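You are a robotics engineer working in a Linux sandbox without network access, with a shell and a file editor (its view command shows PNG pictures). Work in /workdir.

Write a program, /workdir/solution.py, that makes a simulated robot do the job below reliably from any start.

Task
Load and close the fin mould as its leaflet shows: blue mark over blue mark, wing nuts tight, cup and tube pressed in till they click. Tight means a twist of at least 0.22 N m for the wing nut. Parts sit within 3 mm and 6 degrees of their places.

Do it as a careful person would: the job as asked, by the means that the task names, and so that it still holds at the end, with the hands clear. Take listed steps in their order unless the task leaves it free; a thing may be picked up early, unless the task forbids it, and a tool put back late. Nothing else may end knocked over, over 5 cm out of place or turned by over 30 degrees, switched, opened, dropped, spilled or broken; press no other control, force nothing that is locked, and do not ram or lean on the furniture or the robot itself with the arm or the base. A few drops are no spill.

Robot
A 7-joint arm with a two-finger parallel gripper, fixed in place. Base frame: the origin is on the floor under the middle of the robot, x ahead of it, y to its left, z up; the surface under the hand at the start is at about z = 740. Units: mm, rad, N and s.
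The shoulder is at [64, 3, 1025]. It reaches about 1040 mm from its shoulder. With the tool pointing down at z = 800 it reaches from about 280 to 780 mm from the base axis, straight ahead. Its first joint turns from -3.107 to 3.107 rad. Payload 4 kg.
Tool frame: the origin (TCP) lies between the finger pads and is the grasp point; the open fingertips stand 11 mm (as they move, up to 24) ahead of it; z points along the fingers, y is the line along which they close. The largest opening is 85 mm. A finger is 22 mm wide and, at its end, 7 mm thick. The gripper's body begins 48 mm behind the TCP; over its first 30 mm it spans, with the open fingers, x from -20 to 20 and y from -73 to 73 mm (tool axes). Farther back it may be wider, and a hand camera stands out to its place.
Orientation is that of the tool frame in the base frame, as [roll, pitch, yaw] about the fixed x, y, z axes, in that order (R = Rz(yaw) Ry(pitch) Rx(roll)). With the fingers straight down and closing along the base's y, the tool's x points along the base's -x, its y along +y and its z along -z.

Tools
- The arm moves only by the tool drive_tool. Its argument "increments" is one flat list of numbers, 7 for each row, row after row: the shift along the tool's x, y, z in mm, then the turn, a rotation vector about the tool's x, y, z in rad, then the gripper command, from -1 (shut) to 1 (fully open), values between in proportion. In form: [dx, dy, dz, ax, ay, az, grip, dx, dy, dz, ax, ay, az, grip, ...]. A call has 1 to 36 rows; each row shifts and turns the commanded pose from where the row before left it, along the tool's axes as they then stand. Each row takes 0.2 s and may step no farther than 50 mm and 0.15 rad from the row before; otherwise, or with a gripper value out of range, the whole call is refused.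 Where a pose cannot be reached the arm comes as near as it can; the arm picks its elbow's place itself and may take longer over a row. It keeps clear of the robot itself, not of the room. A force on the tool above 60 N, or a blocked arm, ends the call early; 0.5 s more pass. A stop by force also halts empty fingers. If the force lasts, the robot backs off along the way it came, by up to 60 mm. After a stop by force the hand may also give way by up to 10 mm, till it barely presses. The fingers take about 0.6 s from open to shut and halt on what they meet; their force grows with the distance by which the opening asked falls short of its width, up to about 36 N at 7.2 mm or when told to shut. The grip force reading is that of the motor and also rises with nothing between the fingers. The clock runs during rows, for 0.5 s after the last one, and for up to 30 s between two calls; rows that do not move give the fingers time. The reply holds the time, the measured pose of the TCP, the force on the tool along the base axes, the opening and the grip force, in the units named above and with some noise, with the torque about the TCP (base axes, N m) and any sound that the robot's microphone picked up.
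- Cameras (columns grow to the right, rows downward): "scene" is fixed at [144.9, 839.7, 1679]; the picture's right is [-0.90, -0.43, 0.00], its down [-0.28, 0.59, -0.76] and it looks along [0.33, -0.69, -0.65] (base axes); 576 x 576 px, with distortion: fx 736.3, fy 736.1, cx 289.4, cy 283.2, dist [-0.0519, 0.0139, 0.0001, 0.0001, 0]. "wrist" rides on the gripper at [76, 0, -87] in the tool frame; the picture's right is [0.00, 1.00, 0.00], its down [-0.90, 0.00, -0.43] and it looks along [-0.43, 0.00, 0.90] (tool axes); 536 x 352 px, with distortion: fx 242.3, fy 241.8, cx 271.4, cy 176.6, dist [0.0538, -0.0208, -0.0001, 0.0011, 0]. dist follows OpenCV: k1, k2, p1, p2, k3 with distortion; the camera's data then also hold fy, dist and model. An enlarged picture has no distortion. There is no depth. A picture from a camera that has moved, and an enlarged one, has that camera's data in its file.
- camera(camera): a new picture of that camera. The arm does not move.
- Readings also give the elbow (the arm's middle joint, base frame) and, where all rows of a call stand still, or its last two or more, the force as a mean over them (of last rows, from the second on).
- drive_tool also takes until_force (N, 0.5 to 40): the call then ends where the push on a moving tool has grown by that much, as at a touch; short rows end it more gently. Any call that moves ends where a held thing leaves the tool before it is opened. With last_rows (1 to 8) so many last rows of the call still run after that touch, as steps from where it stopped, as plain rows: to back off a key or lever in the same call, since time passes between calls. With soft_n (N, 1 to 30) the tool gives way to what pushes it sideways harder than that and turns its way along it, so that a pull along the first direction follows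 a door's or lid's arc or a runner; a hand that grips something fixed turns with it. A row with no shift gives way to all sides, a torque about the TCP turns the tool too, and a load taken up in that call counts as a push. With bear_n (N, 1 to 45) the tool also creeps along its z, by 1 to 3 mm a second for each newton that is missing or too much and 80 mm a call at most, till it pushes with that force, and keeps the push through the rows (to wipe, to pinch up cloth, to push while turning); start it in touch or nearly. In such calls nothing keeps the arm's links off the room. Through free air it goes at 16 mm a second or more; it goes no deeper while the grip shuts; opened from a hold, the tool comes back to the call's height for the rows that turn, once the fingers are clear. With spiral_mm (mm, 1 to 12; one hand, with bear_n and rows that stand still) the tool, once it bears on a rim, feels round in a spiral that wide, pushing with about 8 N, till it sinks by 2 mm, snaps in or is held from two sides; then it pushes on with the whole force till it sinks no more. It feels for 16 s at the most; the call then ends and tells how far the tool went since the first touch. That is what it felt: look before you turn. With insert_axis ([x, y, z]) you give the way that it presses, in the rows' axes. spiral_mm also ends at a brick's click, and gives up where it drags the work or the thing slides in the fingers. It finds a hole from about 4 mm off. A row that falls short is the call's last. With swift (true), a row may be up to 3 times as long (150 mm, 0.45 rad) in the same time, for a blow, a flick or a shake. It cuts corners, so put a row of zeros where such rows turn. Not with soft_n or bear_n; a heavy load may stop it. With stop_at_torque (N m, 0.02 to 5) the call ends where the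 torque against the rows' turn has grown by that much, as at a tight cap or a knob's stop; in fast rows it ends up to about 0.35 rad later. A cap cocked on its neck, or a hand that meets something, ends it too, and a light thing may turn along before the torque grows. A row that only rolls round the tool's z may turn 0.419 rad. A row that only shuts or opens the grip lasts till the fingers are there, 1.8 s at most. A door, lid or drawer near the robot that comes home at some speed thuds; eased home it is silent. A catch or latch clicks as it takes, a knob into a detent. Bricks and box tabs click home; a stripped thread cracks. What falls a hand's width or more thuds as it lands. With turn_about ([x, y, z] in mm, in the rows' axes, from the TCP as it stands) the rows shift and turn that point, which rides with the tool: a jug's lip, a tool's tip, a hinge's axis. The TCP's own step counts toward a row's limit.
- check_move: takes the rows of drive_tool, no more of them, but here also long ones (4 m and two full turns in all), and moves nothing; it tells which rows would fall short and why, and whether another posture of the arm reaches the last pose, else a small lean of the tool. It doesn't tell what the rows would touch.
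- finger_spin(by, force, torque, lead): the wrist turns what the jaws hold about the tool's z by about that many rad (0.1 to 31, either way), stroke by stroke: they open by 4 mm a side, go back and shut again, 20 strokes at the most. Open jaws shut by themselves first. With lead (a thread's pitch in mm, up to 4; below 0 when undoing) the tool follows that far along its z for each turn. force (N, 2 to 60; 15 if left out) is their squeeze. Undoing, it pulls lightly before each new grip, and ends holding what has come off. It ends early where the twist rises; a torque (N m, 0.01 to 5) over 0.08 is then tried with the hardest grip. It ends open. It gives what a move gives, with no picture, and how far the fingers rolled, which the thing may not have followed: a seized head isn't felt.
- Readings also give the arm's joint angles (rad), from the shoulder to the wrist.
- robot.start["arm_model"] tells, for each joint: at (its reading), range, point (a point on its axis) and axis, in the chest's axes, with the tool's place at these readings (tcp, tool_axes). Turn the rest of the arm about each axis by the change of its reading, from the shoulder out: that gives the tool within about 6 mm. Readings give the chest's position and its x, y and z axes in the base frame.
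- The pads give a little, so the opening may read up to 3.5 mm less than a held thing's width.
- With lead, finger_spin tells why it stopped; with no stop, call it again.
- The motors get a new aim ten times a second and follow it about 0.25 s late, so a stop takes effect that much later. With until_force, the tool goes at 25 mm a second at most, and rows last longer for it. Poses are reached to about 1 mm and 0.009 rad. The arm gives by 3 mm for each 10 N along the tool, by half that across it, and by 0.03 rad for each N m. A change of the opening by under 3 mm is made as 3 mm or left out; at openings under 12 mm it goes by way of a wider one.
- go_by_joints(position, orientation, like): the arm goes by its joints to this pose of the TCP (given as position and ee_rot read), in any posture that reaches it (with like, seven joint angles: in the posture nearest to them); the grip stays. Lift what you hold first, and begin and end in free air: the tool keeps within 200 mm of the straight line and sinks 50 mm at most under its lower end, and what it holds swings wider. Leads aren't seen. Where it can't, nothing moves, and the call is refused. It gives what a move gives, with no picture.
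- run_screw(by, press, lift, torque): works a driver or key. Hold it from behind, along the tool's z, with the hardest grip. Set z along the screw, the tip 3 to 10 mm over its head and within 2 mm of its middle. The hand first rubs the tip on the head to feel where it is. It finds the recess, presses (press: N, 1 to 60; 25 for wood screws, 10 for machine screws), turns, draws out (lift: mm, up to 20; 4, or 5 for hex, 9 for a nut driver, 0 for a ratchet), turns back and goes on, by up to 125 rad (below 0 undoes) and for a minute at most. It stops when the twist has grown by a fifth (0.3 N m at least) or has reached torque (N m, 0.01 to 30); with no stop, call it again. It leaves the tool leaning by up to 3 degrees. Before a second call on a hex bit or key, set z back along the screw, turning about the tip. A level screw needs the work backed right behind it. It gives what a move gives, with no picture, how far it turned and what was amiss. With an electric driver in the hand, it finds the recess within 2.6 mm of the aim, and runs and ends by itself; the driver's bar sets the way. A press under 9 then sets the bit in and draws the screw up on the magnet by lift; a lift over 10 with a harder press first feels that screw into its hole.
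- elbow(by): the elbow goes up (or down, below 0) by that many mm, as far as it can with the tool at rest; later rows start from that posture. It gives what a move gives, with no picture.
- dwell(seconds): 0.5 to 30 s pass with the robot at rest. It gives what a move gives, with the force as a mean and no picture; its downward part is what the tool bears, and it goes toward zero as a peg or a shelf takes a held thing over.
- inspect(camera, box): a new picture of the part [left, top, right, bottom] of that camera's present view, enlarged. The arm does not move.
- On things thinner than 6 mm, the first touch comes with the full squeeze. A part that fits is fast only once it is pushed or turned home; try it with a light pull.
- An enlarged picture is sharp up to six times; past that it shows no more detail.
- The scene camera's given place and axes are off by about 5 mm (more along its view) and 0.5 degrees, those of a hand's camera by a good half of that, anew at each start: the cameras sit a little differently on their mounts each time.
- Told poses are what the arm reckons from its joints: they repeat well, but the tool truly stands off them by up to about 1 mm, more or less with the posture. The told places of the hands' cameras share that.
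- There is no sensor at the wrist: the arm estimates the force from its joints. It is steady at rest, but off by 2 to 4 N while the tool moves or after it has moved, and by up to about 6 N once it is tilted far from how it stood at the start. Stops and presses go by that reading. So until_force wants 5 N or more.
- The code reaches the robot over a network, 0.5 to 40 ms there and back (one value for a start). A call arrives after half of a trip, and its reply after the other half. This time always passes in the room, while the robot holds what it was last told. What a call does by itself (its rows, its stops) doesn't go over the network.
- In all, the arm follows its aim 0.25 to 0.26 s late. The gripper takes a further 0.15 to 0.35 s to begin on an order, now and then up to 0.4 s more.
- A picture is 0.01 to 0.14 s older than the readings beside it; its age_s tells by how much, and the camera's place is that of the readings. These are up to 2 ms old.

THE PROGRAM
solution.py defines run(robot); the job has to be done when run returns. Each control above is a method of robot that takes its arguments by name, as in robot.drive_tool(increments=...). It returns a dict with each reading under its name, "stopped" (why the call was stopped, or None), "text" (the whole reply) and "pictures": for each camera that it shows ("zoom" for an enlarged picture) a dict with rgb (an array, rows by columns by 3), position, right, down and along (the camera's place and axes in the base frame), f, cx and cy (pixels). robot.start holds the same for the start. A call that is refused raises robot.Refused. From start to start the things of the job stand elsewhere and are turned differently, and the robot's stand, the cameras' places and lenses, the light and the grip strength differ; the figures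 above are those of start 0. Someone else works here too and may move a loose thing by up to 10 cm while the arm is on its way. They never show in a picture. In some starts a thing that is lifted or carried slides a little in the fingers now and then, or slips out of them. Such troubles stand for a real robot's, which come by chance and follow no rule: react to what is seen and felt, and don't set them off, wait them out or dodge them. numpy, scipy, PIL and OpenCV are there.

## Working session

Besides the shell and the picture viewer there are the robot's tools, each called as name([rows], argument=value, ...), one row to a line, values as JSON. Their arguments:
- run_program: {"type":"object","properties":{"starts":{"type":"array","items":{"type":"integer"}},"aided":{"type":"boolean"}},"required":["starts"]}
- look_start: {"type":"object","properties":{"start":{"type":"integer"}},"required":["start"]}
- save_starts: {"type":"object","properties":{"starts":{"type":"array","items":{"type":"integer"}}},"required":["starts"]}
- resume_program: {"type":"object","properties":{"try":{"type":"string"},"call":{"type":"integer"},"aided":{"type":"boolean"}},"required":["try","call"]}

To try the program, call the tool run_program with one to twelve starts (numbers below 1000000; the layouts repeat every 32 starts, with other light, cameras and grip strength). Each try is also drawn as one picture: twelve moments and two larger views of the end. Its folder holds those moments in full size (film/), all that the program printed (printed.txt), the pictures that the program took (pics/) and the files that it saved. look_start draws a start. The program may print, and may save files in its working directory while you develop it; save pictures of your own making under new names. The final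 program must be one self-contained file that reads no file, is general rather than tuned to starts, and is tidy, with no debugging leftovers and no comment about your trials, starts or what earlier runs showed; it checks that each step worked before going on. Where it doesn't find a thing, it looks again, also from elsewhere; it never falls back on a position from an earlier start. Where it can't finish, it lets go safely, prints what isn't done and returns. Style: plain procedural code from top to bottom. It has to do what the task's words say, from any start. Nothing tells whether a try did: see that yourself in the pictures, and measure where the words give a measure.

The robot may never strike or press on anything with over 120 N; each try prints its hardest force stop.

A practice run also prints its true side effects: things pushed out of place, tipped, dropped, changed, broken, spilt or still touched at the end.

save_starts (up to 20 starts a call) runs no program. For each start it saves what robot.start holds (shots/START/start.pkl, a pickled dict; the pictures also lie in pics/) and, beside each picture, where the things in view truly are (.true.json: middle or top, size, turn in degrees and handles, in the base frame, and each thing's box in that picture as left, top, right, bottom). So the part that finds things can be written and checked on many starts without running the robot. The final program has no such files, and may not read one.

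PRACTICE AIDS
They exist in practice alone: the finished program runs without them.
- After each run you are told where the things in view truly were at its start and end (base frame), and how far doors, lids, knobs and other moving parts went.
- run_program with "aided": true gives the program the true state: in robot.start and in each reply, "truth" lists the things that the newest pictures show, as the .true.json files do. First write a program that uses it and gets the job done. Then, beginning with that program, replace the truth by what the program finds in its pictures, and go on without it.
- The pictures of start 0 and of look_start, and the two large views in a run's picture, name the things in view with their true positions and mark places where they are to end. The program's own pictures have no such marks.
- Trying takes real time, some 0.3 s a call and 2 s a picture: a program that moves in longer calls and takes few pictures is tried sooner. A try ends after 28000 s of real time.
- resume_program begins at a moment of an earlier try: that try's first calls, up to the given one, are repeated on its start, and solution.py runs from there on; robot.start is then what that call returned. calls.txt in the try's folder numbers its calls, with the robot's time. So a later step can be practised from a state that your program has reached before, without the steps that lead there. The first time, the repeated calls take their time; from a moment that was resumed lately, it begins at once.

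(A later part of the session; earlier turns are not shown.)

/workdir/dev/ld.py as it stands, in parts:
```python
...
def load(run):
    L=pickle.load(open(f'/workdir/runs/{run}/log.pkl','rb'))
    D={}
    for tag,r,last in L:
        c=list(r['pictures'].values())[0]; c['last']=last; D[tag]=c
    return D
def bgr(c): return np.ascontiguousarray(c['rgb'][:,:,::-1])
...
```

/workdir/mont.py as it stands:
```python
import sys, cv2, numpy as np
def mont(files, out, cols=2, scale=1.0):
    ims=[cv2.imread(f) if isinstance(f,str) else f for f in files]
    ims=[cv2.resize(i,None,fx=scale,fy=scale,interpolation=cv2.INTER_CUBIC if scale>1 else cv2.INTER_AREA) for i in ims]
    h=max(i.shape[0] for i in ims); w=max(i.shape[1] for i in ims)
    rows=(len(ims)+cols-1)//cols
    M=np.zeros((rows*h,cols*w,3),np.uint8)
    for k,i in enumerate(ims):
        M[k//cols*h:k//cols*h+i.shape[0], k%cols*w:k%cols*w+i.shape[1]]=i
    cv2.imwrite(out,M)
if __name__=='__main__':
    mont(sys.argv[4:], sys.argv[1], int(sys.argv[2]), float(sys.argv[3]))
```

run_program(starts=[1,3,4,6,9,14], aided=true)

```text
start 1: the program ran to its end; ended at 56 s after 84 calls; force stops 0; side effects: none; picture: runs/012_start1/film.png
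truly, at the start (base frame, mm): fin mould middle [640.0, 109.0, 770.0], turned 161.0 degrees; steel dowel middle [509.0, -38.0, 758.0], turned -146.0 degrees; steel dowel middle [428.0, 28.0, 758.0], turned -132.0 degrees; brass bush middle [434.0, -22.0, 749.0], turned -84.0 degrees; brass bush middle [460.0, 22.0, 749.0], turned 2.0 degrees; green fin core middle [427.0, -190.0, 749.0], turned -147.0 degrees; mould top middle [617.0, 407.0, 764.0], turned -123.0 degrees; wing nut middle [562.0, -167.0, 751.0], turned -154.0 degrees; wing nut middle [586.0, -85.0, 751.0], turned -89.0 degrees; red pouring cup middle [654.0, -306.0, 755.0], turned 0.0 degrees; white vent tube middle [708.0, -177.0, 775.0], turned -117.0 degrees
truly, at the end (base frame, mm): fin mould middle [640.0, 109.0, 770.0], turned 161.0 degrees; steel dowel middle [509.0, -38.0, 758.0], turned -146.0 degrees; steel dowel middle [428.0, 28.0, 758.0], turned -132.0 degrees; brass bush middle [434.0, -22.0, 749.0], turned -84.0 degrees; brass bush middle [460.0, 22.0, 749.0], turned 2.0 degrees; green fin core middle [427.0, -190.0, 749.0], turned -147.0 degrees; mould top middle [617.0, 407.0, 764.0], turned -123.0 degrees; wing nut middle [562.0, -167.0, 751.0], turned -154.0 degrees; wing nut middle [586.0, -85.0, 751.0], turned -89.0 degrees; red pouring cup middle [654.0, -306.0, 755.0], turned 0.0 degrees; white vent tube middle [708.0, -177.0, 775.0], turned -117.0 degrees; drilled block middle [716.0, -161.0, 749.0], turned -117.0 degrees; black cleat middle [635.0, -380.0, 748.0], turned 5.0 degrees; zinc anode middle [515.0, -380.0, 748.0], turned -10.0 degrees; brown mailer left inner wall middle [530.0, -496.0, 741.0], turned to 0.0 degrees (shut 90.0, open 0.0); brown mailer left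 wall top middle [530.0, -530.0, 741.0], turned to 0.0 degrees (shut 90.0, open 0.0)
truly, parts that move: brown mailer left inner wall turns from 90 (shut) to 0 (open) degrees: 0 at the start, 0 to 0 on the way, 0 at the end; brown mailer left wall top turns from 90 (shut) to 0 (open) degrees: 0 at the start, 0 to 0 on the way, 0 at the end; brown mailer left outer wall turns from 90 (shut) to 0 (open) degrees: -0 at the start, -0 to -0 on the way, -0 at the end

start 3: the program ran to its end; ended at 60 s after 84 calls; force stops 0; side effects: none; picture: runs/012_start3/film.png
truly, at the start (base frame, mm): fin mould middle [491.0, 72.0, 770.0], turned -91.0 degrees; steel dowel middle [618.0, -44.0, 758.0], turned 29.0 degrees; steel dowel middle [427.0, -137.0, 758.0], turned 36.0 degrees; brass bush middle [628.0, 137.0, 749.0], turned -159.0 degrees; brass bush middle [437.0, -183.0, 749.0], turned 164.0 degrees; green fin core middle [351.0, -129.0, 749.0], turned -89.0 degrees; mould top middle [427.0, 397.0, 764.0], turned 145.0 degrees; wing nut middle [468.0, -97.0, 751.0], turned -9.0 degrees; wing nut middle [353.0, -1.0, 751.0], turned 27.0 degrees; red pouring cup middle [518.0, -210.0, 755.0], turned 22.0 degrees; white vent tube middle [618.0, -208.0, 775.0], turned -99.0 degrees
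truly, at the end (base frame, mm): fin mould middle [491.0, 72.0, 770.0], turned -91.0 degrees; steel dowel middle [618.0, -44.0, 758.0], turned 29.0 degrees; steel dowel middle [427.0, -137.0, 758.0], turned 36.0 degrees; brass bush middle [628.0, 137.0, 749.0], turned -159.0 degrees; brass bush middle [437.0, -183.0, 749.0], turned 164.0 degrees; green fin core middle [351.0, -129.0, 749.0], turned -89.0 degrees; mould top middle [427.0, 397.0, 764.0], turned 145.0 degrees; wing nut middle [468.0, -97.0, 751.0], turned -9.0 degrees; wing nut middle [353.0, -1.0, 751.0], turned 27.0 degrees; red pouring cup middle [518.0, -210.0, 755.0], turned 22.0 degrees; white vent tube middle [618.0, -208.0, 775.0], turned -99.0 degrees; drilled block middle [621.0, -190.0, 749.0], turned -99.0 degrees; black cleat middle [535.0, -380.0, 748.0], turned 5.0 degrees; zinc anode middle [415.0, -380.0, 748.0], turned -10.0 degrees; fin mould leaflet middle [821.0, 109.0, 873.0], turned -79.0 degrees
truly, parts that move: brown mailer left inner wall turns from 90 (shut) to 0 (open) degrees: 0 at the start, 0 to 0 on the way, 0 at the end; brown mailer left wall top turns from 90 (shut) to 0 (open) degrees: 0 at the start, 0 to 0 on the way, 0 at the end; brown mailer left back ear turns from 90 (shut) to 0 (open) degrees: 0 at the start, 0 to 0 on the way, 0 at the end; brown mailer left lid wing turns from 90 (shut) to 0 (open) degrees: 0 at the start, 0 to 0 on the way, 0 at the end

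start 4: the program ran to its end; ended at 70 s after 84 calls; force stops 0; side effects: none; picture: runs/012_start4/film.png
truly, at the start (base frame, mm): fin mould middle [473.0, 95.0, 770.0], turned 101.0 degrees; steel dowel middle [620.0, 238.0, 758.0], turned 83.0 degrees; steel dowel middle [521.0, -141.0, 758.0], turned 174.0 degrees; brass bush middle [629.0, 144.0, 749.0], turned -111.0 degrees; brass bush middle [466.0, -65.0, 749.0], turned 64.0 degrees; green fin core middle [456.0, -245.0, 749.0], turned -15.0 degrees; mould top middle [556.0, 408.0, 764.0], turned -78.0 degrees; wing nut middle [579.0, -216.0, 751.0], turned -158.0 degrees; wing nut middle [632.0, 92.0, 751.0], turned -146.0 degrees; red pouring cup middle [636.0, -5.0, 755.0], turned 102.0 degrees; white vent tube middle [655.0, -148.0, 775.0], turned -90.0 degrees; drilled block middle [655.0, -130.0, 749.0], turned -90.0 degrees; zinc anode middle [465.0, -330.0, 748.0], turned -10.0 degrees; black cleat middle [585.0, -330.0, 748.0], turned 5.0 degrees
truly, at the end (base frame, mm): fin mould middle [473.0, 95.0, 770.0], turned 101.0 degrees; steel dowel middle [620.0, 238.0, 758.0], turned 83.0 degrees; steel dowel middle [521.0, -141.0, 758.0], turned 174.0 degrees; brass bush middle [629.0, 144.0, 749.0], turned -111.0 degrees; brass bush middle [466.0, -65.0, 749.0], turned 64.0 degrees; green fin core middle [456.0, -245.0, 749.0], turned -15.0 degrees; mould top middle [556.0, 408.0, 764.0], turned -78.0 degrees; wing nut middle [579.0, -216.0, 751.0], turned -158.0 degrees; wing nut middle [632.0, 92.0, 751.0], turned -146.0 degrees; red pouring cup middle [636.0, -5.0, 755.0], turned 102.0 degrees; white vent tube middle [655.0, -148.0, 775.0], turned -90.0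 degrees; drilled block middle [655.0, -130.0, 749.0], turned -90.0 degrees; black cleat middle [585.0, -330.0, 748.0], turned 5.0 degrees; zinc anode middle [465.0, -330.0, 748.0], turned -10.0 degrees; fin mould leaflet middle [843.0, -2.0, 873.0], turned -104.0 degrees; brown mailer left inner wall middle [480.0, -446.0, 741.0], turned to 0.0 degrees (shut 90.0, open 0.0)
truly, parts that move: brown mailer left inner wall turns from 90 (shut) to 0 (open) degrees: 0 at the start, 0 to 0 on the way, 0 at the end; brown mailer left wall top turns from 90 (shut) to 0 (open) degrees: 0 at the start, 0 to 0 on the way, 0 at the end; brown mailer left back ear turns from 90 (shut) to 0 (open) degrees: 0 at the start, 0 to 0 on the way, 0 at the end; brown mailer left outer wall turns from 90 (shut) to 0 (open) degrees: -0 at the start, -0 to -0 on the way, -0 at the end; brown mailer left front ear turns from 90 (shut) to 0 (open) degrees: -0 at the start, -0 to -0 on the way, -0 at the end

start 6: the program ran to its end; ended at 74 s after 84 calls; force stops 0; side effects: none; picture: runs/012_start6/film.png
truly, at the start (base frame, mm): fin mould middle [553.0, 96.0, 770.0], turned -16.0 degrees; steel dowel middle [647.0, -151.0, 758.0], turned 140.0 degrees; steel dowel middle [545.0, -86.0, 758.0], turned -110.0 degrees; brass bush middle [501.0, -327.0, 749.0], turned 176.0 degrees; brass bush middle [491.0, -361.0, 749.0], turned 107.0 degrees; green fin core middle [495.0, -207.0, 749.0], turned -133.0 degrees; mould top middle [516.0, 346.0, 764.0], turned -168.0 degrees; wing nut middle [800.0, -19.0, 751.0], turned 2.0 degrees; wing nut middle [629.0, -337.0, 751.0], turned 87.0 degrees; red pouring cup middle [759.0, -337.0, 755.0], turned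 101.0 degrees; white vent tube middle [740.0, -223.0, 775.0], turned -83.0 degrees
truly, at the end (base frame, mm): fin mould middle [553.0, 96.0, 770.0], turned -16.0 degrees; steel dowel middle [647.0, -151.0, 758.0], turned 140.0 degrees; steel dowel middle [545.0, -86.0, 758.0], turned -110.0 degrees; brass bush middle [501.0, -327.0, 749.0], turned 176.0 degrees; brass bush middle [491.0, -361.0, 749.0], turned 107.0 degrees; green fin core middle [495.0, -207.0, 749.0], turned -133.0 degrees; mould top middle [516.0, 346.0, 764.0], turned -168.0 degrees; wing nut middle [800.0, -19.0, 751.0], turned 2.0 degrees; wing nut middle [629.0, -337.0, 751.0], turned 87.0 degrees; red pouring cup middle [759.0, -337.0, 755.0], turned 101.0 degrees; white vent tube middle [740.0, -223.0, 775.0], turned -83.0 degrees; drilled block middle [738.0, -205.0, 749.0], turned -83.0 degrees; black cleat middle [635.0, -430.0, 748.0], turned 5.0 degrees; zinc anode middle [515.0, -430.0, 748.0], turned -10.0 degrees; brown mailer left inner wall middle [530.0, -546.0, 741.0], turned to 0.0 degrees (shut 90.0, open 0.0); brown mailer left wall top middle [530.0, -580.0, 741.0], turned to 0.0 degrees (shut 90.0, open 0.0)
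truly, parts that move: brown mailer left inner wall turns from 90 (shut) to 0 (open) degrees: 0 at the start, 0 to 0 on the way, 0 at the end; brown mailer left wall top turns from 90 (shut) to 0 (open) degrees: 0 at the start, 0 to 0 on the way, 0 at the end; brown mailer left outer wall turns from 90 (shut) to 0 (open) degrees: -0 at the start, -0 to -0 on the way, -0 at the end; brown mailer left front ear turns from 90 (shut) to 0 (open) degrees: -0 at the start, -0 to -0 on the way, -0 at the end

start 9: the program ran to its end; ended at 64 s after 84 calls; force stops 0; side effects: none; picture: runs/012_start9/film.png
truly, at the start (base frame, mm): fin mould middle [607.0, 53.0, 770.0], turned -177.0 degrees; steel dowel middle [460.0, -263.0, 758.0], turned -45.0 degrees; steel dowel middle [503.0, -204.0, 758.0], turned 157.0 degrees; brass bush middle [444.0, -137.0, 749.0], turned 144.0 degrees; brass bush middle [568.0, -121.0, 749.0], turned -90.0 degrees; green fin core middle [407.0, -369.0, 749.0], turned 121.0 degrees; mould top middle [448.0, 249.0, 764.0], turned 22.0 degrees; wing nut middle [512.0, -349.0, 751.0], turned -82.0 degrees; wing nut middle [584.0, -199.0, 751.0], turned 72.0 degrees; red pouring cup middle [720.0, -144.0, 755.0], turned -97.0 degrees; white vent tube middle [611.0, -361.0, 775.0], turned -72.0 degrees; drilled block middle [605.0, -344.0, 749.0], turned -72.0 degrees
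truly, at the end (base frame, mm): fin mould middle [607.0, 53.0, 770.0], turned -177.0 degrees; steel dowel middle [460.0, -263.0, 758.0], turned -45.0 degrees; steel dowel middle [503.0, -204.0, 758.0], turned 157.0 degrees; brass bush middle [444.0, -137.0, 749.0], turned 144.0 degrees; brass bush middle [568.0, -121.0, 749.0], turned -90.0 degrees; green fin core middle [407.0, -369.0, 749.0], turned 121.0 degrees; mould top middle [448.0, 249.0, 764.0], turned 22.0 degrees; wing nut middle [512.0, -349.0, 751.0], turned -82.0 degrees; wing nut middle [584.0, -199.0, 751.0], turned 72.0 degrees; red pouring cup middle [720.0, -144.0, 755.0], turned -97.0 degrees; white vent tube middle [611.0, -361.0, 775.0], turned -72.0 degrees; drilled block middle [605.0, -344.0, 749.0], turned -72.0 degrees; black cleat middle [585.0, -480.0, 748.0], turned 5.0 degrees; zinc anode middle [465.0, -480.0, 748.0], turned -10.0 degrees; brown mailer left inner wall middle [480.0, -596.0, 741.0], turned to 0.0 degrees (shut 90.0, open 0.0); brown mailer left lid wing middle [650.0, -685.0, 741.0], turned to 0.0 degrees (shut 90.0, open 0.0)
truly, parts that move: brown mailer left inner wall turns from 90 (shut) to 0 (open) degrees: 0 at the start, 0 to 0 on the way, 0 at the end; brown mailer left lid wing turns from 90 (shut) to 0 (open) degrees: 0 at the start, 0 to 0 on the way, 0 at the end
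move [409.9 254.2 890. ] err [0.2 4.4 1.1] [-2.  1.  0.] None [0.1, 1.1, -0.1] [ 1.06  0.52  0.61  1.8  -0.36  0.94 -1.32] 85.3 49.7

start 14: the program ran to its end; ended at 75 s after 84 calls; force stops 0; side effects: none; picture: runs/012_start14/film.png
truly, at the start (base frame, mm): fin mould middle [534.0, 74.0, 770.0], turned -108.0 degrees; steel dowel middle [403.0, -298.0, 758.0], turned 23.0 degrees; steel dowel middle [559.0, -114.0, 758.0], turned 121.0 degrees; brass bush middle [345.0, -136.0, 749.0], turned 95.0 degrees; brass bush middle [459.0, -305.0, 749.0], turned -129.0 degrees; green fin core middle [339.0, -39.0, 749.0], turned 102.0 degrees; mould top middle [477.0, 358.0, 764.0], turned 52.0 degrees; wing nut middle [496.0, -209.0, 751.0], turned 1.0 degrees; wing nut middle [459.0, -101.0, 751.0], turned -153.0 degrees; red pouring cup middle [579.0, -294.0, 759.0], turned -32.0 degrees; white vent tube middle [605.0, -198.0, 775.0], turned -90.0 degrees; drilled block middle [605.0, -180.0, 749.0], turned -90.0 degrees; zinc anode middle [415.0, -380.0, 748.0], turned -10.0 degrees; black cleat middle [535.0, -380.0, 748.0], turned 5.0 degrees; fin mould leaflet middle [804.0, 54.0, 873.0], turned -77.0 degrees
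truly, at the end (base frame, mm): fin mould middle [534.0, 74.0, 770.0], turned -108.0 degrees; steel dowel middle [403.0, -298.0, 758.0], turned 23.0 degrees; steel dowel middle [559.0, -114.0, 758.0], turned 121.0 degrees; brass bush middle [345.0, -136.0, 749.0], turned 95.0 degrees; brass bush middle [459.0, -305.0, 749.0], turned -129.0 degrees; green fin core middle [339.0, -39.0, 749.0], turned 102.0 degrees; mould top middle [477.0, 358.0, 764.0], turned 52.0 degrees; wing nut middle [496.0, -209.0, 751.0], turned 1.0 degrees; wing nut middle [459.0, -101.0, 751.0], turned -153.0 degrees; red pouring cup middle [579.0, -294.0, 759.0], turned -32.0 degrees; white vent tube middle [605.0, -198.0, 775.0], turned -90.0 degrees; drilled block middle [605.0, -180.0, 749.0], turned -90.0 degrees; black cleat middle [535.0, -380.0, 748.0], turned 5.0 degrees; zinc anode middle [415.0, -380.0, 748.0], turned -10.0 degrees; brown mailer left back ear middle [514.0, -576.0, 741.0], turned to 0.0 degrees (shut 90.0, open 0.0); brown mailer left lid wing middle [600.0, -585.0, 741.0], turned to 0.0 degrees (shut 90.0, open 0.0)
truly, parts that move: brown mailer left inner wall turns from 90 (shut) to 0 (open) degrees: 0 at the start, 0 to 0 on the way, 0 at the end; brown mailer left wall top turns from 90 (shut) to 0 (open) degrees: 0 at the start, 0 to 0 on the way, 0 at the end; brown mailer left back ear turns from 90 (shut) to 0 (open) degrees: 0 at the start, 0 to 0 on the way, 0 at the end; brown mailer left outer wall turns from 90 (shut) to 0 (open) degrees: -0 at the start, -0 to -0 on the way, -0 at the end; brown mailer left lid wing turns from 90 (shut) to 0 (open) degrees: 0 at the start, 0 to 0 on the way, 0 at the end
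```

```bash
cd /workdir; ls runs; ls -la --time-style=full-iso runs/01[2-7]*/log.pkl
```

```text
002_start0
003_start0
004_start0
005_start0
006_start0
007_start0
008_start0
009_start0
010_start0
011_start0
012_start1
012_start14
012_start3
012_start4
012_start6
012_start9
-rw-r--r-- 1 agent agent 28456668 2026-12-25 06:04:42.458036481 +0000 runs/012_start1/log.pkl
-rw-r--r-- 1 agent agent 28462602 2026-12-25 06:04:58.514037158 +0000 runs/012_start14/log.pkl
-rw-r--r-- 1 agent agent 28446374 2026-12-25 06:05:07.690037545 +0000 runs/012_start3/log.pkl
-rw-r--r-- 1 agent agent 28460108 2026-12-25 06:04:55.354037025 +0000 runs/012_start4/log.pkl
-rw-r--r-- 1 agent agent 28459318 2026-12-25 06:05:25.938038315 +0000 runs/012_start6/log.pkl
-rw-r--r-- 1 agent agent 28457347 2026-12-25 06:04:51.818036876 +0000 runs/012_start9/log.pkl
```

```bash
cd /workdir && ls && cat src/a_head.py && cat dev/ld.py
```

```text
dev
mont.py
pics
runs
shots
solution.py
src
start0
v
"""Load and close the fin mould: dowels, bushes, core, top, wing nuts, cup, tube.

Lengths are in mm, angles in rad. A pose is a 4 x 4 matrix in the base frame.
A part's own frame has its origin under its foot and z upward as it sits in the mould.
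"""
from itertools import product
from types import SimpleNamespace as Bag

import cv2
import numpy as np
from scipy.optimize import least_squares
from scipy.spatial.transform import Rotation

BENCH = 740.0
UP = np.array([0.0, 0.0, 1.0])

arm = Bag()      # the robot, its last reading, the grip command and what it holds
lens = Bag()     # the hand camera and the correction of its mount
world = Bag()    # the things found so far


class Trouble(Exception):
    """A step did not work; it may be tried again."""


# ---------------------------------------------------------------- geometry

def pose(place=(0, 0, 0), turn=(0, 0, 0)):
    T = np.eye(4)
    T[:3, :3] = Rotation.from_rotvec(turn).as_matrix()
    T[:3, 3] = place
    return T


def flat(x, y, z, yaw=0.0):
    return pose((x, y, z), (0, 0, yaw))


def apply(T, points):
    return np.asarray(points, float) @ T[:3, :3].T + T[:3, 3]


def inv(T):
    return np.linalg.inv(T)


def shifted(T, by):
    return pose(by) @ T


def turn_of(T):
    return Rotation.from_matrix(T[:3, :3]).as_rotvec()


def yaw_of(T):
    return np.arctan2(T[1, 0], T[0, 0])


def wrap(angle):
    return (angle + np.pi) % (2 * np.pi) - np.pi


def norm(v):
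    return np.linalg.norm(v, axis=-1)


def circle(radius, z, x=0.0, y=0.0, count=32):
    a = np.arange(count) * 2 * np.pi / count
    return np.stack([x + radius * np.cos(a), y + radius * np.sin(a), np.full(count, float(z))], 1)


def lathe(*profile):
    return np.vstack([circle(radius, z) for radius, z in profile])


def block(xs, ys, zs):
    return np.array(list(product(xs, ys, zs)), float)


def rectangle(xs, ys, z):
    return np.array([(xs[i], ys[j], z) for i, j in ((0, 0), (1, 0), (1, 1), (0, 1))], float)


def along(corners, spacing):
    """Evenly spaced points on a closed polygon, and its direction at each."""
    sides = np.roll(corners, -1, 0) - corners
    ends = np.cumsum(norm(sides))
    count = max(12, int(ends[-1] / spacing))
    s = (np.arange(count) + 0.5) * ends[-1] / count
    i = np.searchsorted(ends, s)
    way = sides[i] / norm(sides[i])[:, None]
    return corners[i] + sides[i] - way * (ends[i] - s)[:, None], way
import pickle, numpy as np, cv2, sys
sys.path.insert(0,'/workdir')
from mont import mont
np.set_printoptions(suppress=True, linewidth=200, precision=3)
def load(run):
    L=pickle.load(open(f'/workdir/runs/{run}/log.pkl','rb'))
    D={}
    for tag,r,last in L:
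        c=list(r['pictures'].values())[0]; c['last']=last; D[tag]=c
    return D
def bgr(c): return np.ascontiguousarray(c['rgb'][:,:,::-1])
from scipy.spatial.transform import Rotation as Rot
from scipy.optimize import least_squares
from scipy.ndimage import map_coordinates
def proj(c,P):
    d=np.asarray(P,float)-c['position']
    z=d@c['along']
    return np.stack([c['cx']+c['f']*(d@c['right'])/z,c['cy']+c['f']*(d@c['down'])/z],-1)
def hit(c,u,z):
    u=np.asarray(u,float)
    d=c['along']+((u[...,0:1]-c['cx'])/c['f'])*c['right']+((u[...,1:2]-c['cy'])/c['f'])*c['down']
    return c['position']+d*((z-c['position'][2])/d[...,2:3])
def corr(c,m):
    A=np.stack([c['right'],c['down'],c['along']],1)
    B=A@Rot.from_rotvec(m[3:]).as_matrix()
    o=dict(c); o['position']=c['position']+A@m[:3]; o['right'],o['down'],o['along']=B.T
    return o
def frame(x,y,yaw):
    a=np.radians(yaw); R=np.array([[np.cos(a),-np.sin(a),0],[np.sin(a),np.cos(a),0],[0,0,1]])
    return lambda P: np.asarray(P,float)@R.T+[x,y,0]
def rect(c,F,z,x0,x1,y0,y1,s):
    X,Y=np.meshgrid(np.arange(x0,x1,1/s),np.arange(y1,y0,-1/s))
    u=proj(c,F(np.stack([X,Y,X*0+z],-1))).astype(np.float32)
    return cv2.remap(bgr(c),u[...,0],u[...,1],cv2.INTER_CUBIC)
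def grid(im,x0,x1,y0,y1,s,step=10):
    im=im.copy()
    for x in range(int(np.ceil(x0/step))*step,x1,step):
        for y in range(int(np.ceil(y0/step))*step,y1,step):
            cv2.circle(im,(int(round((x-x0)*s)),int(round((y1-y)*s))),1,(0,0,0) if x%50 and y%50 else (255,0,255),-1)
    return im
def prep(c,sig=0.8):
    if 'lab' not in c:
        c['lab']=cv2.GaussianBlur(cv2.cvtColor(c['rgb'].astype(np.float32)/255,cv2.COLOR_RGB2Lab),(0,0),sig)
    return c['lab']
def samp(c,u):
    im=prep(c); sh=u.shape[:-1]; u=u.reshape(-1,2).astype(np.float32)
    n=len(u); pad=(-n)%1000; u=np.vstack([u,np.zeros((pad,2),np.float32)]).reshape(-1,1000,2)
    return cv2.remap(im,u[...,0],u[...,1],cv2.INTER_LINEAR,borderMode=cv2.BORDER_CONSTANT,borderValue=(np.nan,)*3).reshape(-1,3)[:n].reshape(sh+(3,))
def ring(P,r,k=36):
    a=np.arange(k)*2*np.pi/k; N=np.stack([np.cos(a),np.sin(a),0*a],1)
    return np.asarray(P)[...,None,:]+r*N,N
def hough(c,P,r,w=5,st=0.25):
    g=np.arange(-w,w+.01,st); X,Y=np.meshgrid(g,g); C=np.asarray(P,float)+np.stack([X.ravel(),Y.ravel(),0*X.ravel()],1)
    Q,N=ring(C,r,24)
    d=samp(c,proj(c,Q+.4*N))-samp(c,proj(c,Q-.4*N))
    s=np.nan_to_num(np.sqrt(np.linalg.norm(d,axis=-1)).mean(1))
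    return C[s.argmax()],s.max()**2
def snap(c,Q,N,w,st=0.1):
    t=np.arange(-w,w+1e-6,st)
    v=samp(c,proj(c,Q[:,None]+t[None,:,None]*N[:,None]))
    g=np.linalg.norm(v[:,2:]-v[:,:-2],axis=-1)/(2*st); ok=np.isfinite(g).all(1); g=np.nan_to_num(g)
    i=g.argmax(1); ok&=(i>0)&(i<g.shape[1]-1); i=np.clip(i,1,g.shape[1]-2); k=np.arange(len(Q))
    a,b,d=g[k,i-1],g[k,i],g[k,i+1]
    off=t[i+1]+st*0.5*(a-d)/np.minimum(a-2*b+d,-1e-6)
    return proj(c,Q+off[:,None]*N)[ok],b[ok],ok
```

```bash
cd /workdir && cat dev/base.py dev/vis0.py dev/collect.py; ls runs; ls dev; cat mont.py
```

```text
import numpy as np, cv2, pickle, time
from scipy.spatial.transform import Rotation as Rot
np.set_printoptions(suppress=True, linewidth=200)
LOG=[]
def rot_of(r): return Rot.from_euler('xyz', r['ee_rot']).as_matrix()
def rv(v): return Rot.from_rotvec(v).as_matrix()
def wrap(a): return (a+np.pi)%(2*np.pi)-np.pi
def down(yaw, tilt=0.0):
    """tool down; tool x points to heading yaw; tilt about tool y"""
    c,s=np.cos(yaw),np.sin(yaw)
    R=np.array([[c,s,0],[s,-c,0],[0,0,-1.0]])
    return R@rv([0,tilt,0])
class S: pass
def init(robot):
    S.robot=robot; S.last=robot.start; S.grip=min(1,robot.start['grip_width']/42.5-1)
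    S.p=np.array(robot.start['position']); S.R=rot_of(robot.start)
def azim(p): return np.arctan2(p[1],p[0]-60)
def rows_to(p1,R1,grip,step=45,turn=0.14,nmin=1):
    p0,R0=S.p,S.R
    ax=np.cross(R0[:,2],R1[:,2]); s=np.linalg.norm(ax)
    sw=ax/s*np.arctan2(s,R0[:,2]@R1[:,2]) if s>1e-9 else np.zeros(3)
    D=(rv(sw)@R0).T@R1
    tw=np.arctan2(D[1,0],D[0,0])
    q=S.last['joint angles'][6]-tw-(azim(p1)-azim(p0))
    tw+=q-wrap(q)
    n=int(max(nmin,np.ceil(np.linalg.norm(p1-p0)/step),np.ceil(np.hypot(tw,np.linalg.norm(sw))/turn)))
    rows=[];R=R0
    for i in range(1,n+1):
        Rn=rv(sw*i/n)@R0@rv([0,0,tw*i/n])
        rows.append(list(R.T@(p1-p0)/n)+list(Rot.from_matrix(R.T@Rn).as_rotvec())+[grip])
        R=Rn
    return rows
def drive(rows,**k):
    for i in range(0,len(rows),36):
        r=S.robot.drive_tool(increments=[float(v) for row in rows[i:i+36] for v in row],**k)
        S.last=r
        for row in rows[i:i+36]:
            S.p=S.p+S.R@np.array(row[:3]); S.R=S.R@rv(row[3:6])
        if r['stopped'] or 'out of reach' in r['text']:
            S.p=np.array(r['position']); S.R=rot_of(r)
            break
    return r
def move(p,R,grip=None,step=45,nmin=1,**k):
    if grip is not None: S.grip=grip
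    p=np.array(p,float)
    r=drive(rows_to(p,R,S.grip,step,nmin=nmin),**k)
    e=np.array(r['position'])-p
    if r['stopped'] or np.abs(e).max()>4: print('move',np.round(p,1),'err',e.round(1),(1000*Rot.from_matrix(rot_of(r)@R.T).as_rotvec()).round(0),r['stopped'],r['contact_force'],np.round(r['joint angles'],2),r['grip_width'],r['clock'])
    return r
def keep(tag,r):
    LOG.append((tag,{k:v for k,v in r.items()},{k:v for k,v in S.last.items() if k!='pictures'}))
    return r
def dump(name='log.pkl'):
    pickle.dump(LOG,open(name,'wb'))
def proj(c,P):
    d=np.asarray(P,float)-c['position']
    z=d@c['along']
    return np.stack([c['cx']+c['f']*(d@c['right'])/z,c['cy']+c.get('fy',c['f'])*(d@c['down'])/z],-1)
def wcam():
    R=rot_of(S.last); p=np.array(S.last['position'])
    return dict(position=p+R@[76,0,-87],right=R@[0,1,0],down=R@[-0.9026,0,-0.4305],along=R@[-0.4305,0,0.9026],f=244,cx=271.4,cy=176.6)
def zoom(tag,P,rad):
    c=wcam(); u=proj(c,P); h=rad*c['f']/((np.array(P)-c['position'])@c['along']); w=h*536/352
    return keep(tag,S.robot.inspect(camera='wrist',box=[float(max(0,u[0]-w)),float(max(0,u[1]-h)),float(min(536,u[0]+w)),float(min(352,u[1]+h))]))
def szoom(tag,P,h):
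    S.sc=getattr(S,'sc',None) or S.robot.camera(camera='scene')['pictures']['scene']; u=proj(S.sc,P)
    return keep(tag,S.robot.inspect(camera='scene',box=[u[0]-h,u[1]-h,u[0]+h,u[1]+h]))
MOUNT=np.array([-1.0,-2.3,4.7,*np.radians([-0.19,-0.053,0.387])])
def hit(c,u,z):
    u=np.asarray(u,float)
    d=c['along']+((u[...,0:1]-c['cx'])/c['f'])*c['right']+((u[...,1:2]-c['cy'])/c['f'])*c['down']
    return c['position']+d*((z-c['position'][2])/d[...,2:3])
def corr(c,m):
    A=np.stack([c['right'],c['down'],c['along']],1)
    B=A@rv(m[3:])
    o=dict(c); o['position']=c['position']+A@m[:3]; o['right'],o['down'],o['along']=B.T
    o['lab']=cv2.GaussianBlur(cv2.cvtColor(c['rgb'].astype(np.float32)/255,cv2.COLOR_RGB2Lab),(0,0),.8)
    return o
def samp(c,u):
    im=c['lab']; sh=u.shape[:-1]; u=u.reshape(-1,2).astype(np.float32)
    n=len(u); pad=(-n)%1000; u=np.vstack([u,np.zeros((pad,2),np.float32)]).reshape(-1,1000,2)
    return cv2.remap(im,u[...,0],u[...,1],cv2.INTER_LINEAR,borderMode=cv2.BORDER_CONSTANT,borderValue=(np.nan,)*3).reshape(-1,3)[:n].reshape(sh+(3,))
def hough(c,P,r,w=4,st=0.15):
    g=np.arange(-w,w+.01,st); X,Y=np.meshgrid(g,g); C=np.asarray(P,float)+np.stack([X.ravel(),Y.ravel(),0*X.ravel()],1)
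    a=np.arange(24)*np.pi/12; N=np.stack([np.cos(a),np.sin(a),0*a],1); Q=C[:,None]+r*N
    d=samp(c,proj(c,Q+.3*N))-samp(c,proj(c,Q-.3*N))
    s=np.nan_to_num(np.sqrt(np.linalg.norm(d,axis=-1)).mean(1))
    return C[s.argmax()]
def circle(tag,P,r,rad=22,w=4):
    c=corr(zoom(tag,P,rad)['pictures']['zoom'],MOUNT); Q=hough(c,P,r,w); print(tag,Q.round(2)); return Q
def tip(w): return 11+np.sqrt(57.15**2-(w/2-5.5)**2)-43.5
def G(w): return float(np.clip(w/42.5-1,-1,1))
def fr(c,yaw):
    a=np.radians(yaw); return lambda x,y,z: np.array([c[0]+x*np.cos(a)-y*np.sin(a),c[1]+x*np.sin(a)+y*np.cos(a),z])
def show(t,r): print(t,r['position'],r['contact_force'],r['ft_torque'],'w',r['grip_width'],r['gripper_force'],r['stopped'],r['clock'],[l for l in r['text'].split('\n') if l.split(':')[0] not in ('clock','position','ee_rot','contact_force','ft_torque','grip_width','gripper_force','joint angles','elbow','chest position','chest axes',"joints allow a turn about the tool's z of")])
def jaws(g):
    S.grip=g; r=drive([[0,0,0,0,0,0,g]]); show('jaws',r); return r
def settle(p,R,n=2):
    p=np.array(p,float)
    for i in range(n):
        e=p-S.last['position']; E=Rot.from_matrix(R@rot_of(S.last).T).as_rotvec()
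        print('  settle',e.round(1),(E*1000).round())
        if np.abs(e).max()<0.3 and np.abs(E).max()<0.004: break
        drive(rows_to(S.p+e*.7,rv(E*.7)@S.R,S.grip))
    else: print('  settled',(p-S.last['position']).round(1))
def by(d,step=45,**k):
    r=drive(rows_to(S.p+d,S.R,S.grip,step),**k); show(f'by {np.round(d,1)} {k}',r); return r
def pick(name,P,h,ztip,w,open_w):
    z=ztip+tip(w)
    move([P[0],P[1],z+45],down(h),G(open_w)); move([P[0],P[1],z],down(h),step=12); settle([P[0],P[1],z],down(h))
    jaws(-1); r=by([0,0,90],20)
    zoom(name+'_held',np.array(S.last['position'])+[0,0,-25],35)
    return z
def run(robot):
    init(robot)
    r=robot.go_by_joints(position=[520,0,1000],orientation=[np.pi,0,np.pi/2],like=[0,0.4,0,1.5,0,1.2,1.5]); S.last=r; S.p=np.array(r['position']); S.R=rot_of(r)
    truth={}
    def note(r):
        for o in r.get('truth',[]):
            if 'size' in o: truth[(o['name'],tuple(o['centre']))]=o
    note(robot.start)
    for k,y in enumerate(np.arange(460,-470,-115)):
        move([550 if abs(y)<400 else 520,y,990],down(np.pi/2),1)
        for j,b in enumerate(([0,20,272,196],[264,20,536,196])):
            note(keep(f'sv{k}_{j}',robot.inspect(camera='wrist',box=b)))
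    T=list(truth.values())
    o=[o for o in T if o['name']=='fin mould'][0]; m=fr(o['centre'],o['yaw']); az=azim(o['centre'])
    for k,h in enumerate((2.4,0.8,-0.8,-2.4)):
        move(m(0,0,900),down(az+h))
        zoom(f'mould{k}',m(0,0,774),125)
        for j,P in enumerate((m(-70,-5,780),m(92,15,785))):
            zoom(f'mould{k}_{j}',P,(62,45)[j])
    for i,o in enumerate(T):
        n=o['name'].split()[-1]
        if n not in('dowel','bush','nut','cup','tube','core','top'): continue
        P=np.array(o['centre']); az=azim(P); u=np.array([np.cos(az),np.sin(az),0]); r=np.hypot(P[0]-60,P[1])
        big=n in('core','top')
        for k,(h,back) in enumerate(((-1.6,25),(-1.6,-55))):
            hh=az+h
            p=P-u*max(30,r-670)-back*np.array([np.cos(hh),np.sin(hh),0]); p[2]=890 if big else 855
            move(p,down(hh)); zoom(f'{n}{i}_{k}',P,{'core':75,'top':120}.get(n,34))
    dump(); pickle.dump(T,open('truth.pkl','wb'))
002_start0
003_start0
004_start0
005_start0
006_start0
007_start0
008_start0
009_start0
010_start0
011_start0
012_start1
012_start14
012_start3
012_start4
012_start6
012_start9
b1.py
b2.py
base.py
collect.py
e1.py
e2.py
e3.py
e4.py
e5.py
e6.py
e7.py
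ld.py
mount0.npy
vis0.py
import sys, cv2, numpy as np
def mont(files, out, cols=2, scale=1.0):
    ims=[cv2.imread(f) if isinstance(f,str) else f for f in files]
    ims=[cv2.resize(i,None,fx=scale,fy=scale,interpolation=cv2.INTER_CUBIC if scale>1 else cv2.INTER_AREA) for i in ims]
    h=max(i.shape[0] for i in ims); w=max(i.shape[1] for i in ims)
    rows=(len(ims)+cols-1)//cols
    M=np.zeros((rows*h,cols*w,3),np.uint8)
    for k,i in enumerate(ims):
        M[k//cols*h:k//cols*h+i.shape[0], k%cols*w:k%cols*w+i.shape[1]]=i
    cv2.imwrite(out,M)
if __name__=='__main__':
    mont(sys.argv[4:], sys.argv[1], int(sys.argv[2]), float(sys.argv[3]))
```

```bash
cd /workdir && cat > dev/v1.py <<'E'
from ld import *
import pickle
for s in (1,3,4,6,9,14):
    D=load(f'012_start{s}')
    T=pickle.load(open(f'/workdir/runs/012_start{s}/truth.pkl','rb'))
    print(s,[(i,o['name'],np.round(o['centre']).astype(int).tolist(),round(o.get('yaw',0))) for i,o in enumerate(T)])
    ims=[bgr(D[f'sv{k}_{j}']) for k in range(9) for j in range(2)]
    mont(ims,f'/workdir/v/sv{s}.png',4,0.75)
print(T[0]); print(D['sv0_0'].keys(), D['sv0_0']['rgb'].shape, D['sv0_0']['f'])
E
cd dev && python3 v1.py
```

```text
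1 [(0, 'fin mould', [640, 109, 770], 161), (1, 'steel dowel', [509, -38, 758], -146), (2, 'steel dowel', [428, 28, 758], -132), (3, 'brass bush', [434, -22, 749], -84), (4, 'brass bush', [460, 22, 749], 2), (5, 'green fin core', [427, -190, 749], -147), (6, 'mould top', [617, 407, 764], -123), (7, 'wing nut', [562, -167, 751], -154), (8, 'wing nut', [586, -85, 751], -89), (9, 'red pouring cup', [654, -306, 755], 0), (10, 'white vent tube', [708, -177, 775], -117), (11, 'fin mould leaflet', [926, 58, 873], -97), (12, 'drilled block', [716, -161, 749], -117), (13, 'zinc anode', [515, -380, 748], -10), (14, 'black cleat', [635, -380, 748], 5)]
3 [(0, 'fin mould', [491, 72, 770], -91), (1, 'steel dowel', [618, -44, 758], 29), (2, 'steel dowel', [427, -137, 758], 36), (3, 'brass bush', [628, 137, 749], -159), (4, 'brass bush', [437, -183, 749], 164), (5, 'green fin core', [351, -129, 749], -89), (6, 'mould top', [427, 397, 764], 145), (7, 'wing nut', [468, -97, 751], -9), (8, 'wing nut', [353, -1, 751], 27), (9, 'red pouring cup', [518, -210, 755], 22), (10, 'white vent tube', [618, -208, 775], -99), (11, 'fin mould leaflet', [821, 109, 873], -79), (12, 'drilled block', [621, -190, 749], -99), (13, 'black cleat', [535, -380, 748], 5), (14, 'zinc anode', [415, -380, 748], -10)]
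4 [(0, 'fin mould', [473, 95, 770], 101), (1, 'steel dowel', [620, 238, 758], 83), (2, 'steel dowel', [521, -141, 758], 174), (3, 'brass bush', [629, 144, 749], -111), (4, 'brass bush', [466, -65, 749], 64), (5, 'green fin core', [456, -245, 749], -15), (6, 'mould top', [556, 408, 764], -78), (7, 'wing nut', [579, -216, 751], -158), (8, 'wing nut', [632, 92, 751], -146), (9, 'red pouring cup', [636, -5, 755], 102), (10, 'white vent tube', [655, -148, 775], -90), (11, 'drilled block', [655, -130, 749], -90), (12, 'zinc anode', [465, -330, 748], -10), (13, 'black cleat', [585, -330, 748], 5), (14, 'fin mould leaflet', [843, -2, 873], -104)]
6 [(0, 'fin mould', [553, 96, 770], -16), (1, 'steel dowel', [647, -151, 758], 140), (2, 'steel dowel', [545, -86, 758], -110), (3, 'brass bush', [501, -327, 749], 176), (4, 'brass bush', [491, -361, 749], 107), (5, 'green fin core', [495, -207, 749], -133), (6, 'mould top', [516, 346, 764], -168), (7, 'wing nut', [800, -19, 751], 2), (8, 'wing nut', [629, -337, 751], 87), (9, 'red pouring cup', [759, -337, 755], 101), (10, 'white vent tube', [740, -223, 775], -83), (11, 'drilled block', [738, -205, 749], -83), (12, 'zinc anode', [515, -430, 748], -10), (13, 'black cleat', [635, -430, 748], 5)]
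9 [(0, 'fin mould', [607, 53, 770], -177), (1, 'steel dowel', [460, -263, 758], -45), (2, 'steel dowel', [503, -204, 758], 157), (3, 'brass bush', [444, -137, 749], 144), (4, 'brass bush', [568, -121, 749], -90), (5, 'green fin core', [407, -369, 749], 121), (6, 'mould top', [448, 249, 764], 22), (7, 'wing nut', [512, -349, 751], -82), (8, 'wing nut', [584, -199, 751], 72), (9, 'red pouring cup', [720, -144, 755], -97), (10, 'white vent tube', [611, -361, 775], -72), (11, 'drilled block', [605, -344, 749], -72), (12, 'fin mould leaflet', [911, 3, 873], -94), (13, 'black cleat', [585, -480, 748], 5), (14, 'zinc anode', [465, -480, 748], -10)]
14 [(0, 'fin mould', [534, 74, 770], -108), (1, 'steel dowel', [403, -298, 758], 23), (2, 'steel dowel', [559, -114, 758], 121), (3, 'brass bush', [345, -136, 749], 95), (4, 'brass bush', [459, -305, 749], -129), (5, 'green fin core', [339, -39, 749], 102), (6, 'mould top', [477, 358, 764], 52), (7, 'wing nut', [496, -209, 751], 1), (8, 'wing nut', [459, -101, 751], -153), (9, 'red pouring cup', [579, -294, 759], -32), (10, 'white vent tube', [605, -198, 775], -90), (11, 'drilled block', [605, -180, 749], -90), (12, 'zinc anode', [415, -380, 748], -10), (13, 'black cleat', [535, -380, 748], 5), (14, 'fin mould leaflet', [804, 54, 873], -77)]
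{'name': 'fin mould', 'centre': [534.0, 74.0, 770.0], 'size': [244.0, 146.0, 60.0], 'yaw': -108.0, 'tilt': 0, 'foot_top_z': [740.0, 800.0]}
dict_keys(['position', 'right', 'down', 'along', 'f', 'cx', 'cy', 'age_s', 'rgb', 'last']) (351, 536, 3) 490.1
```

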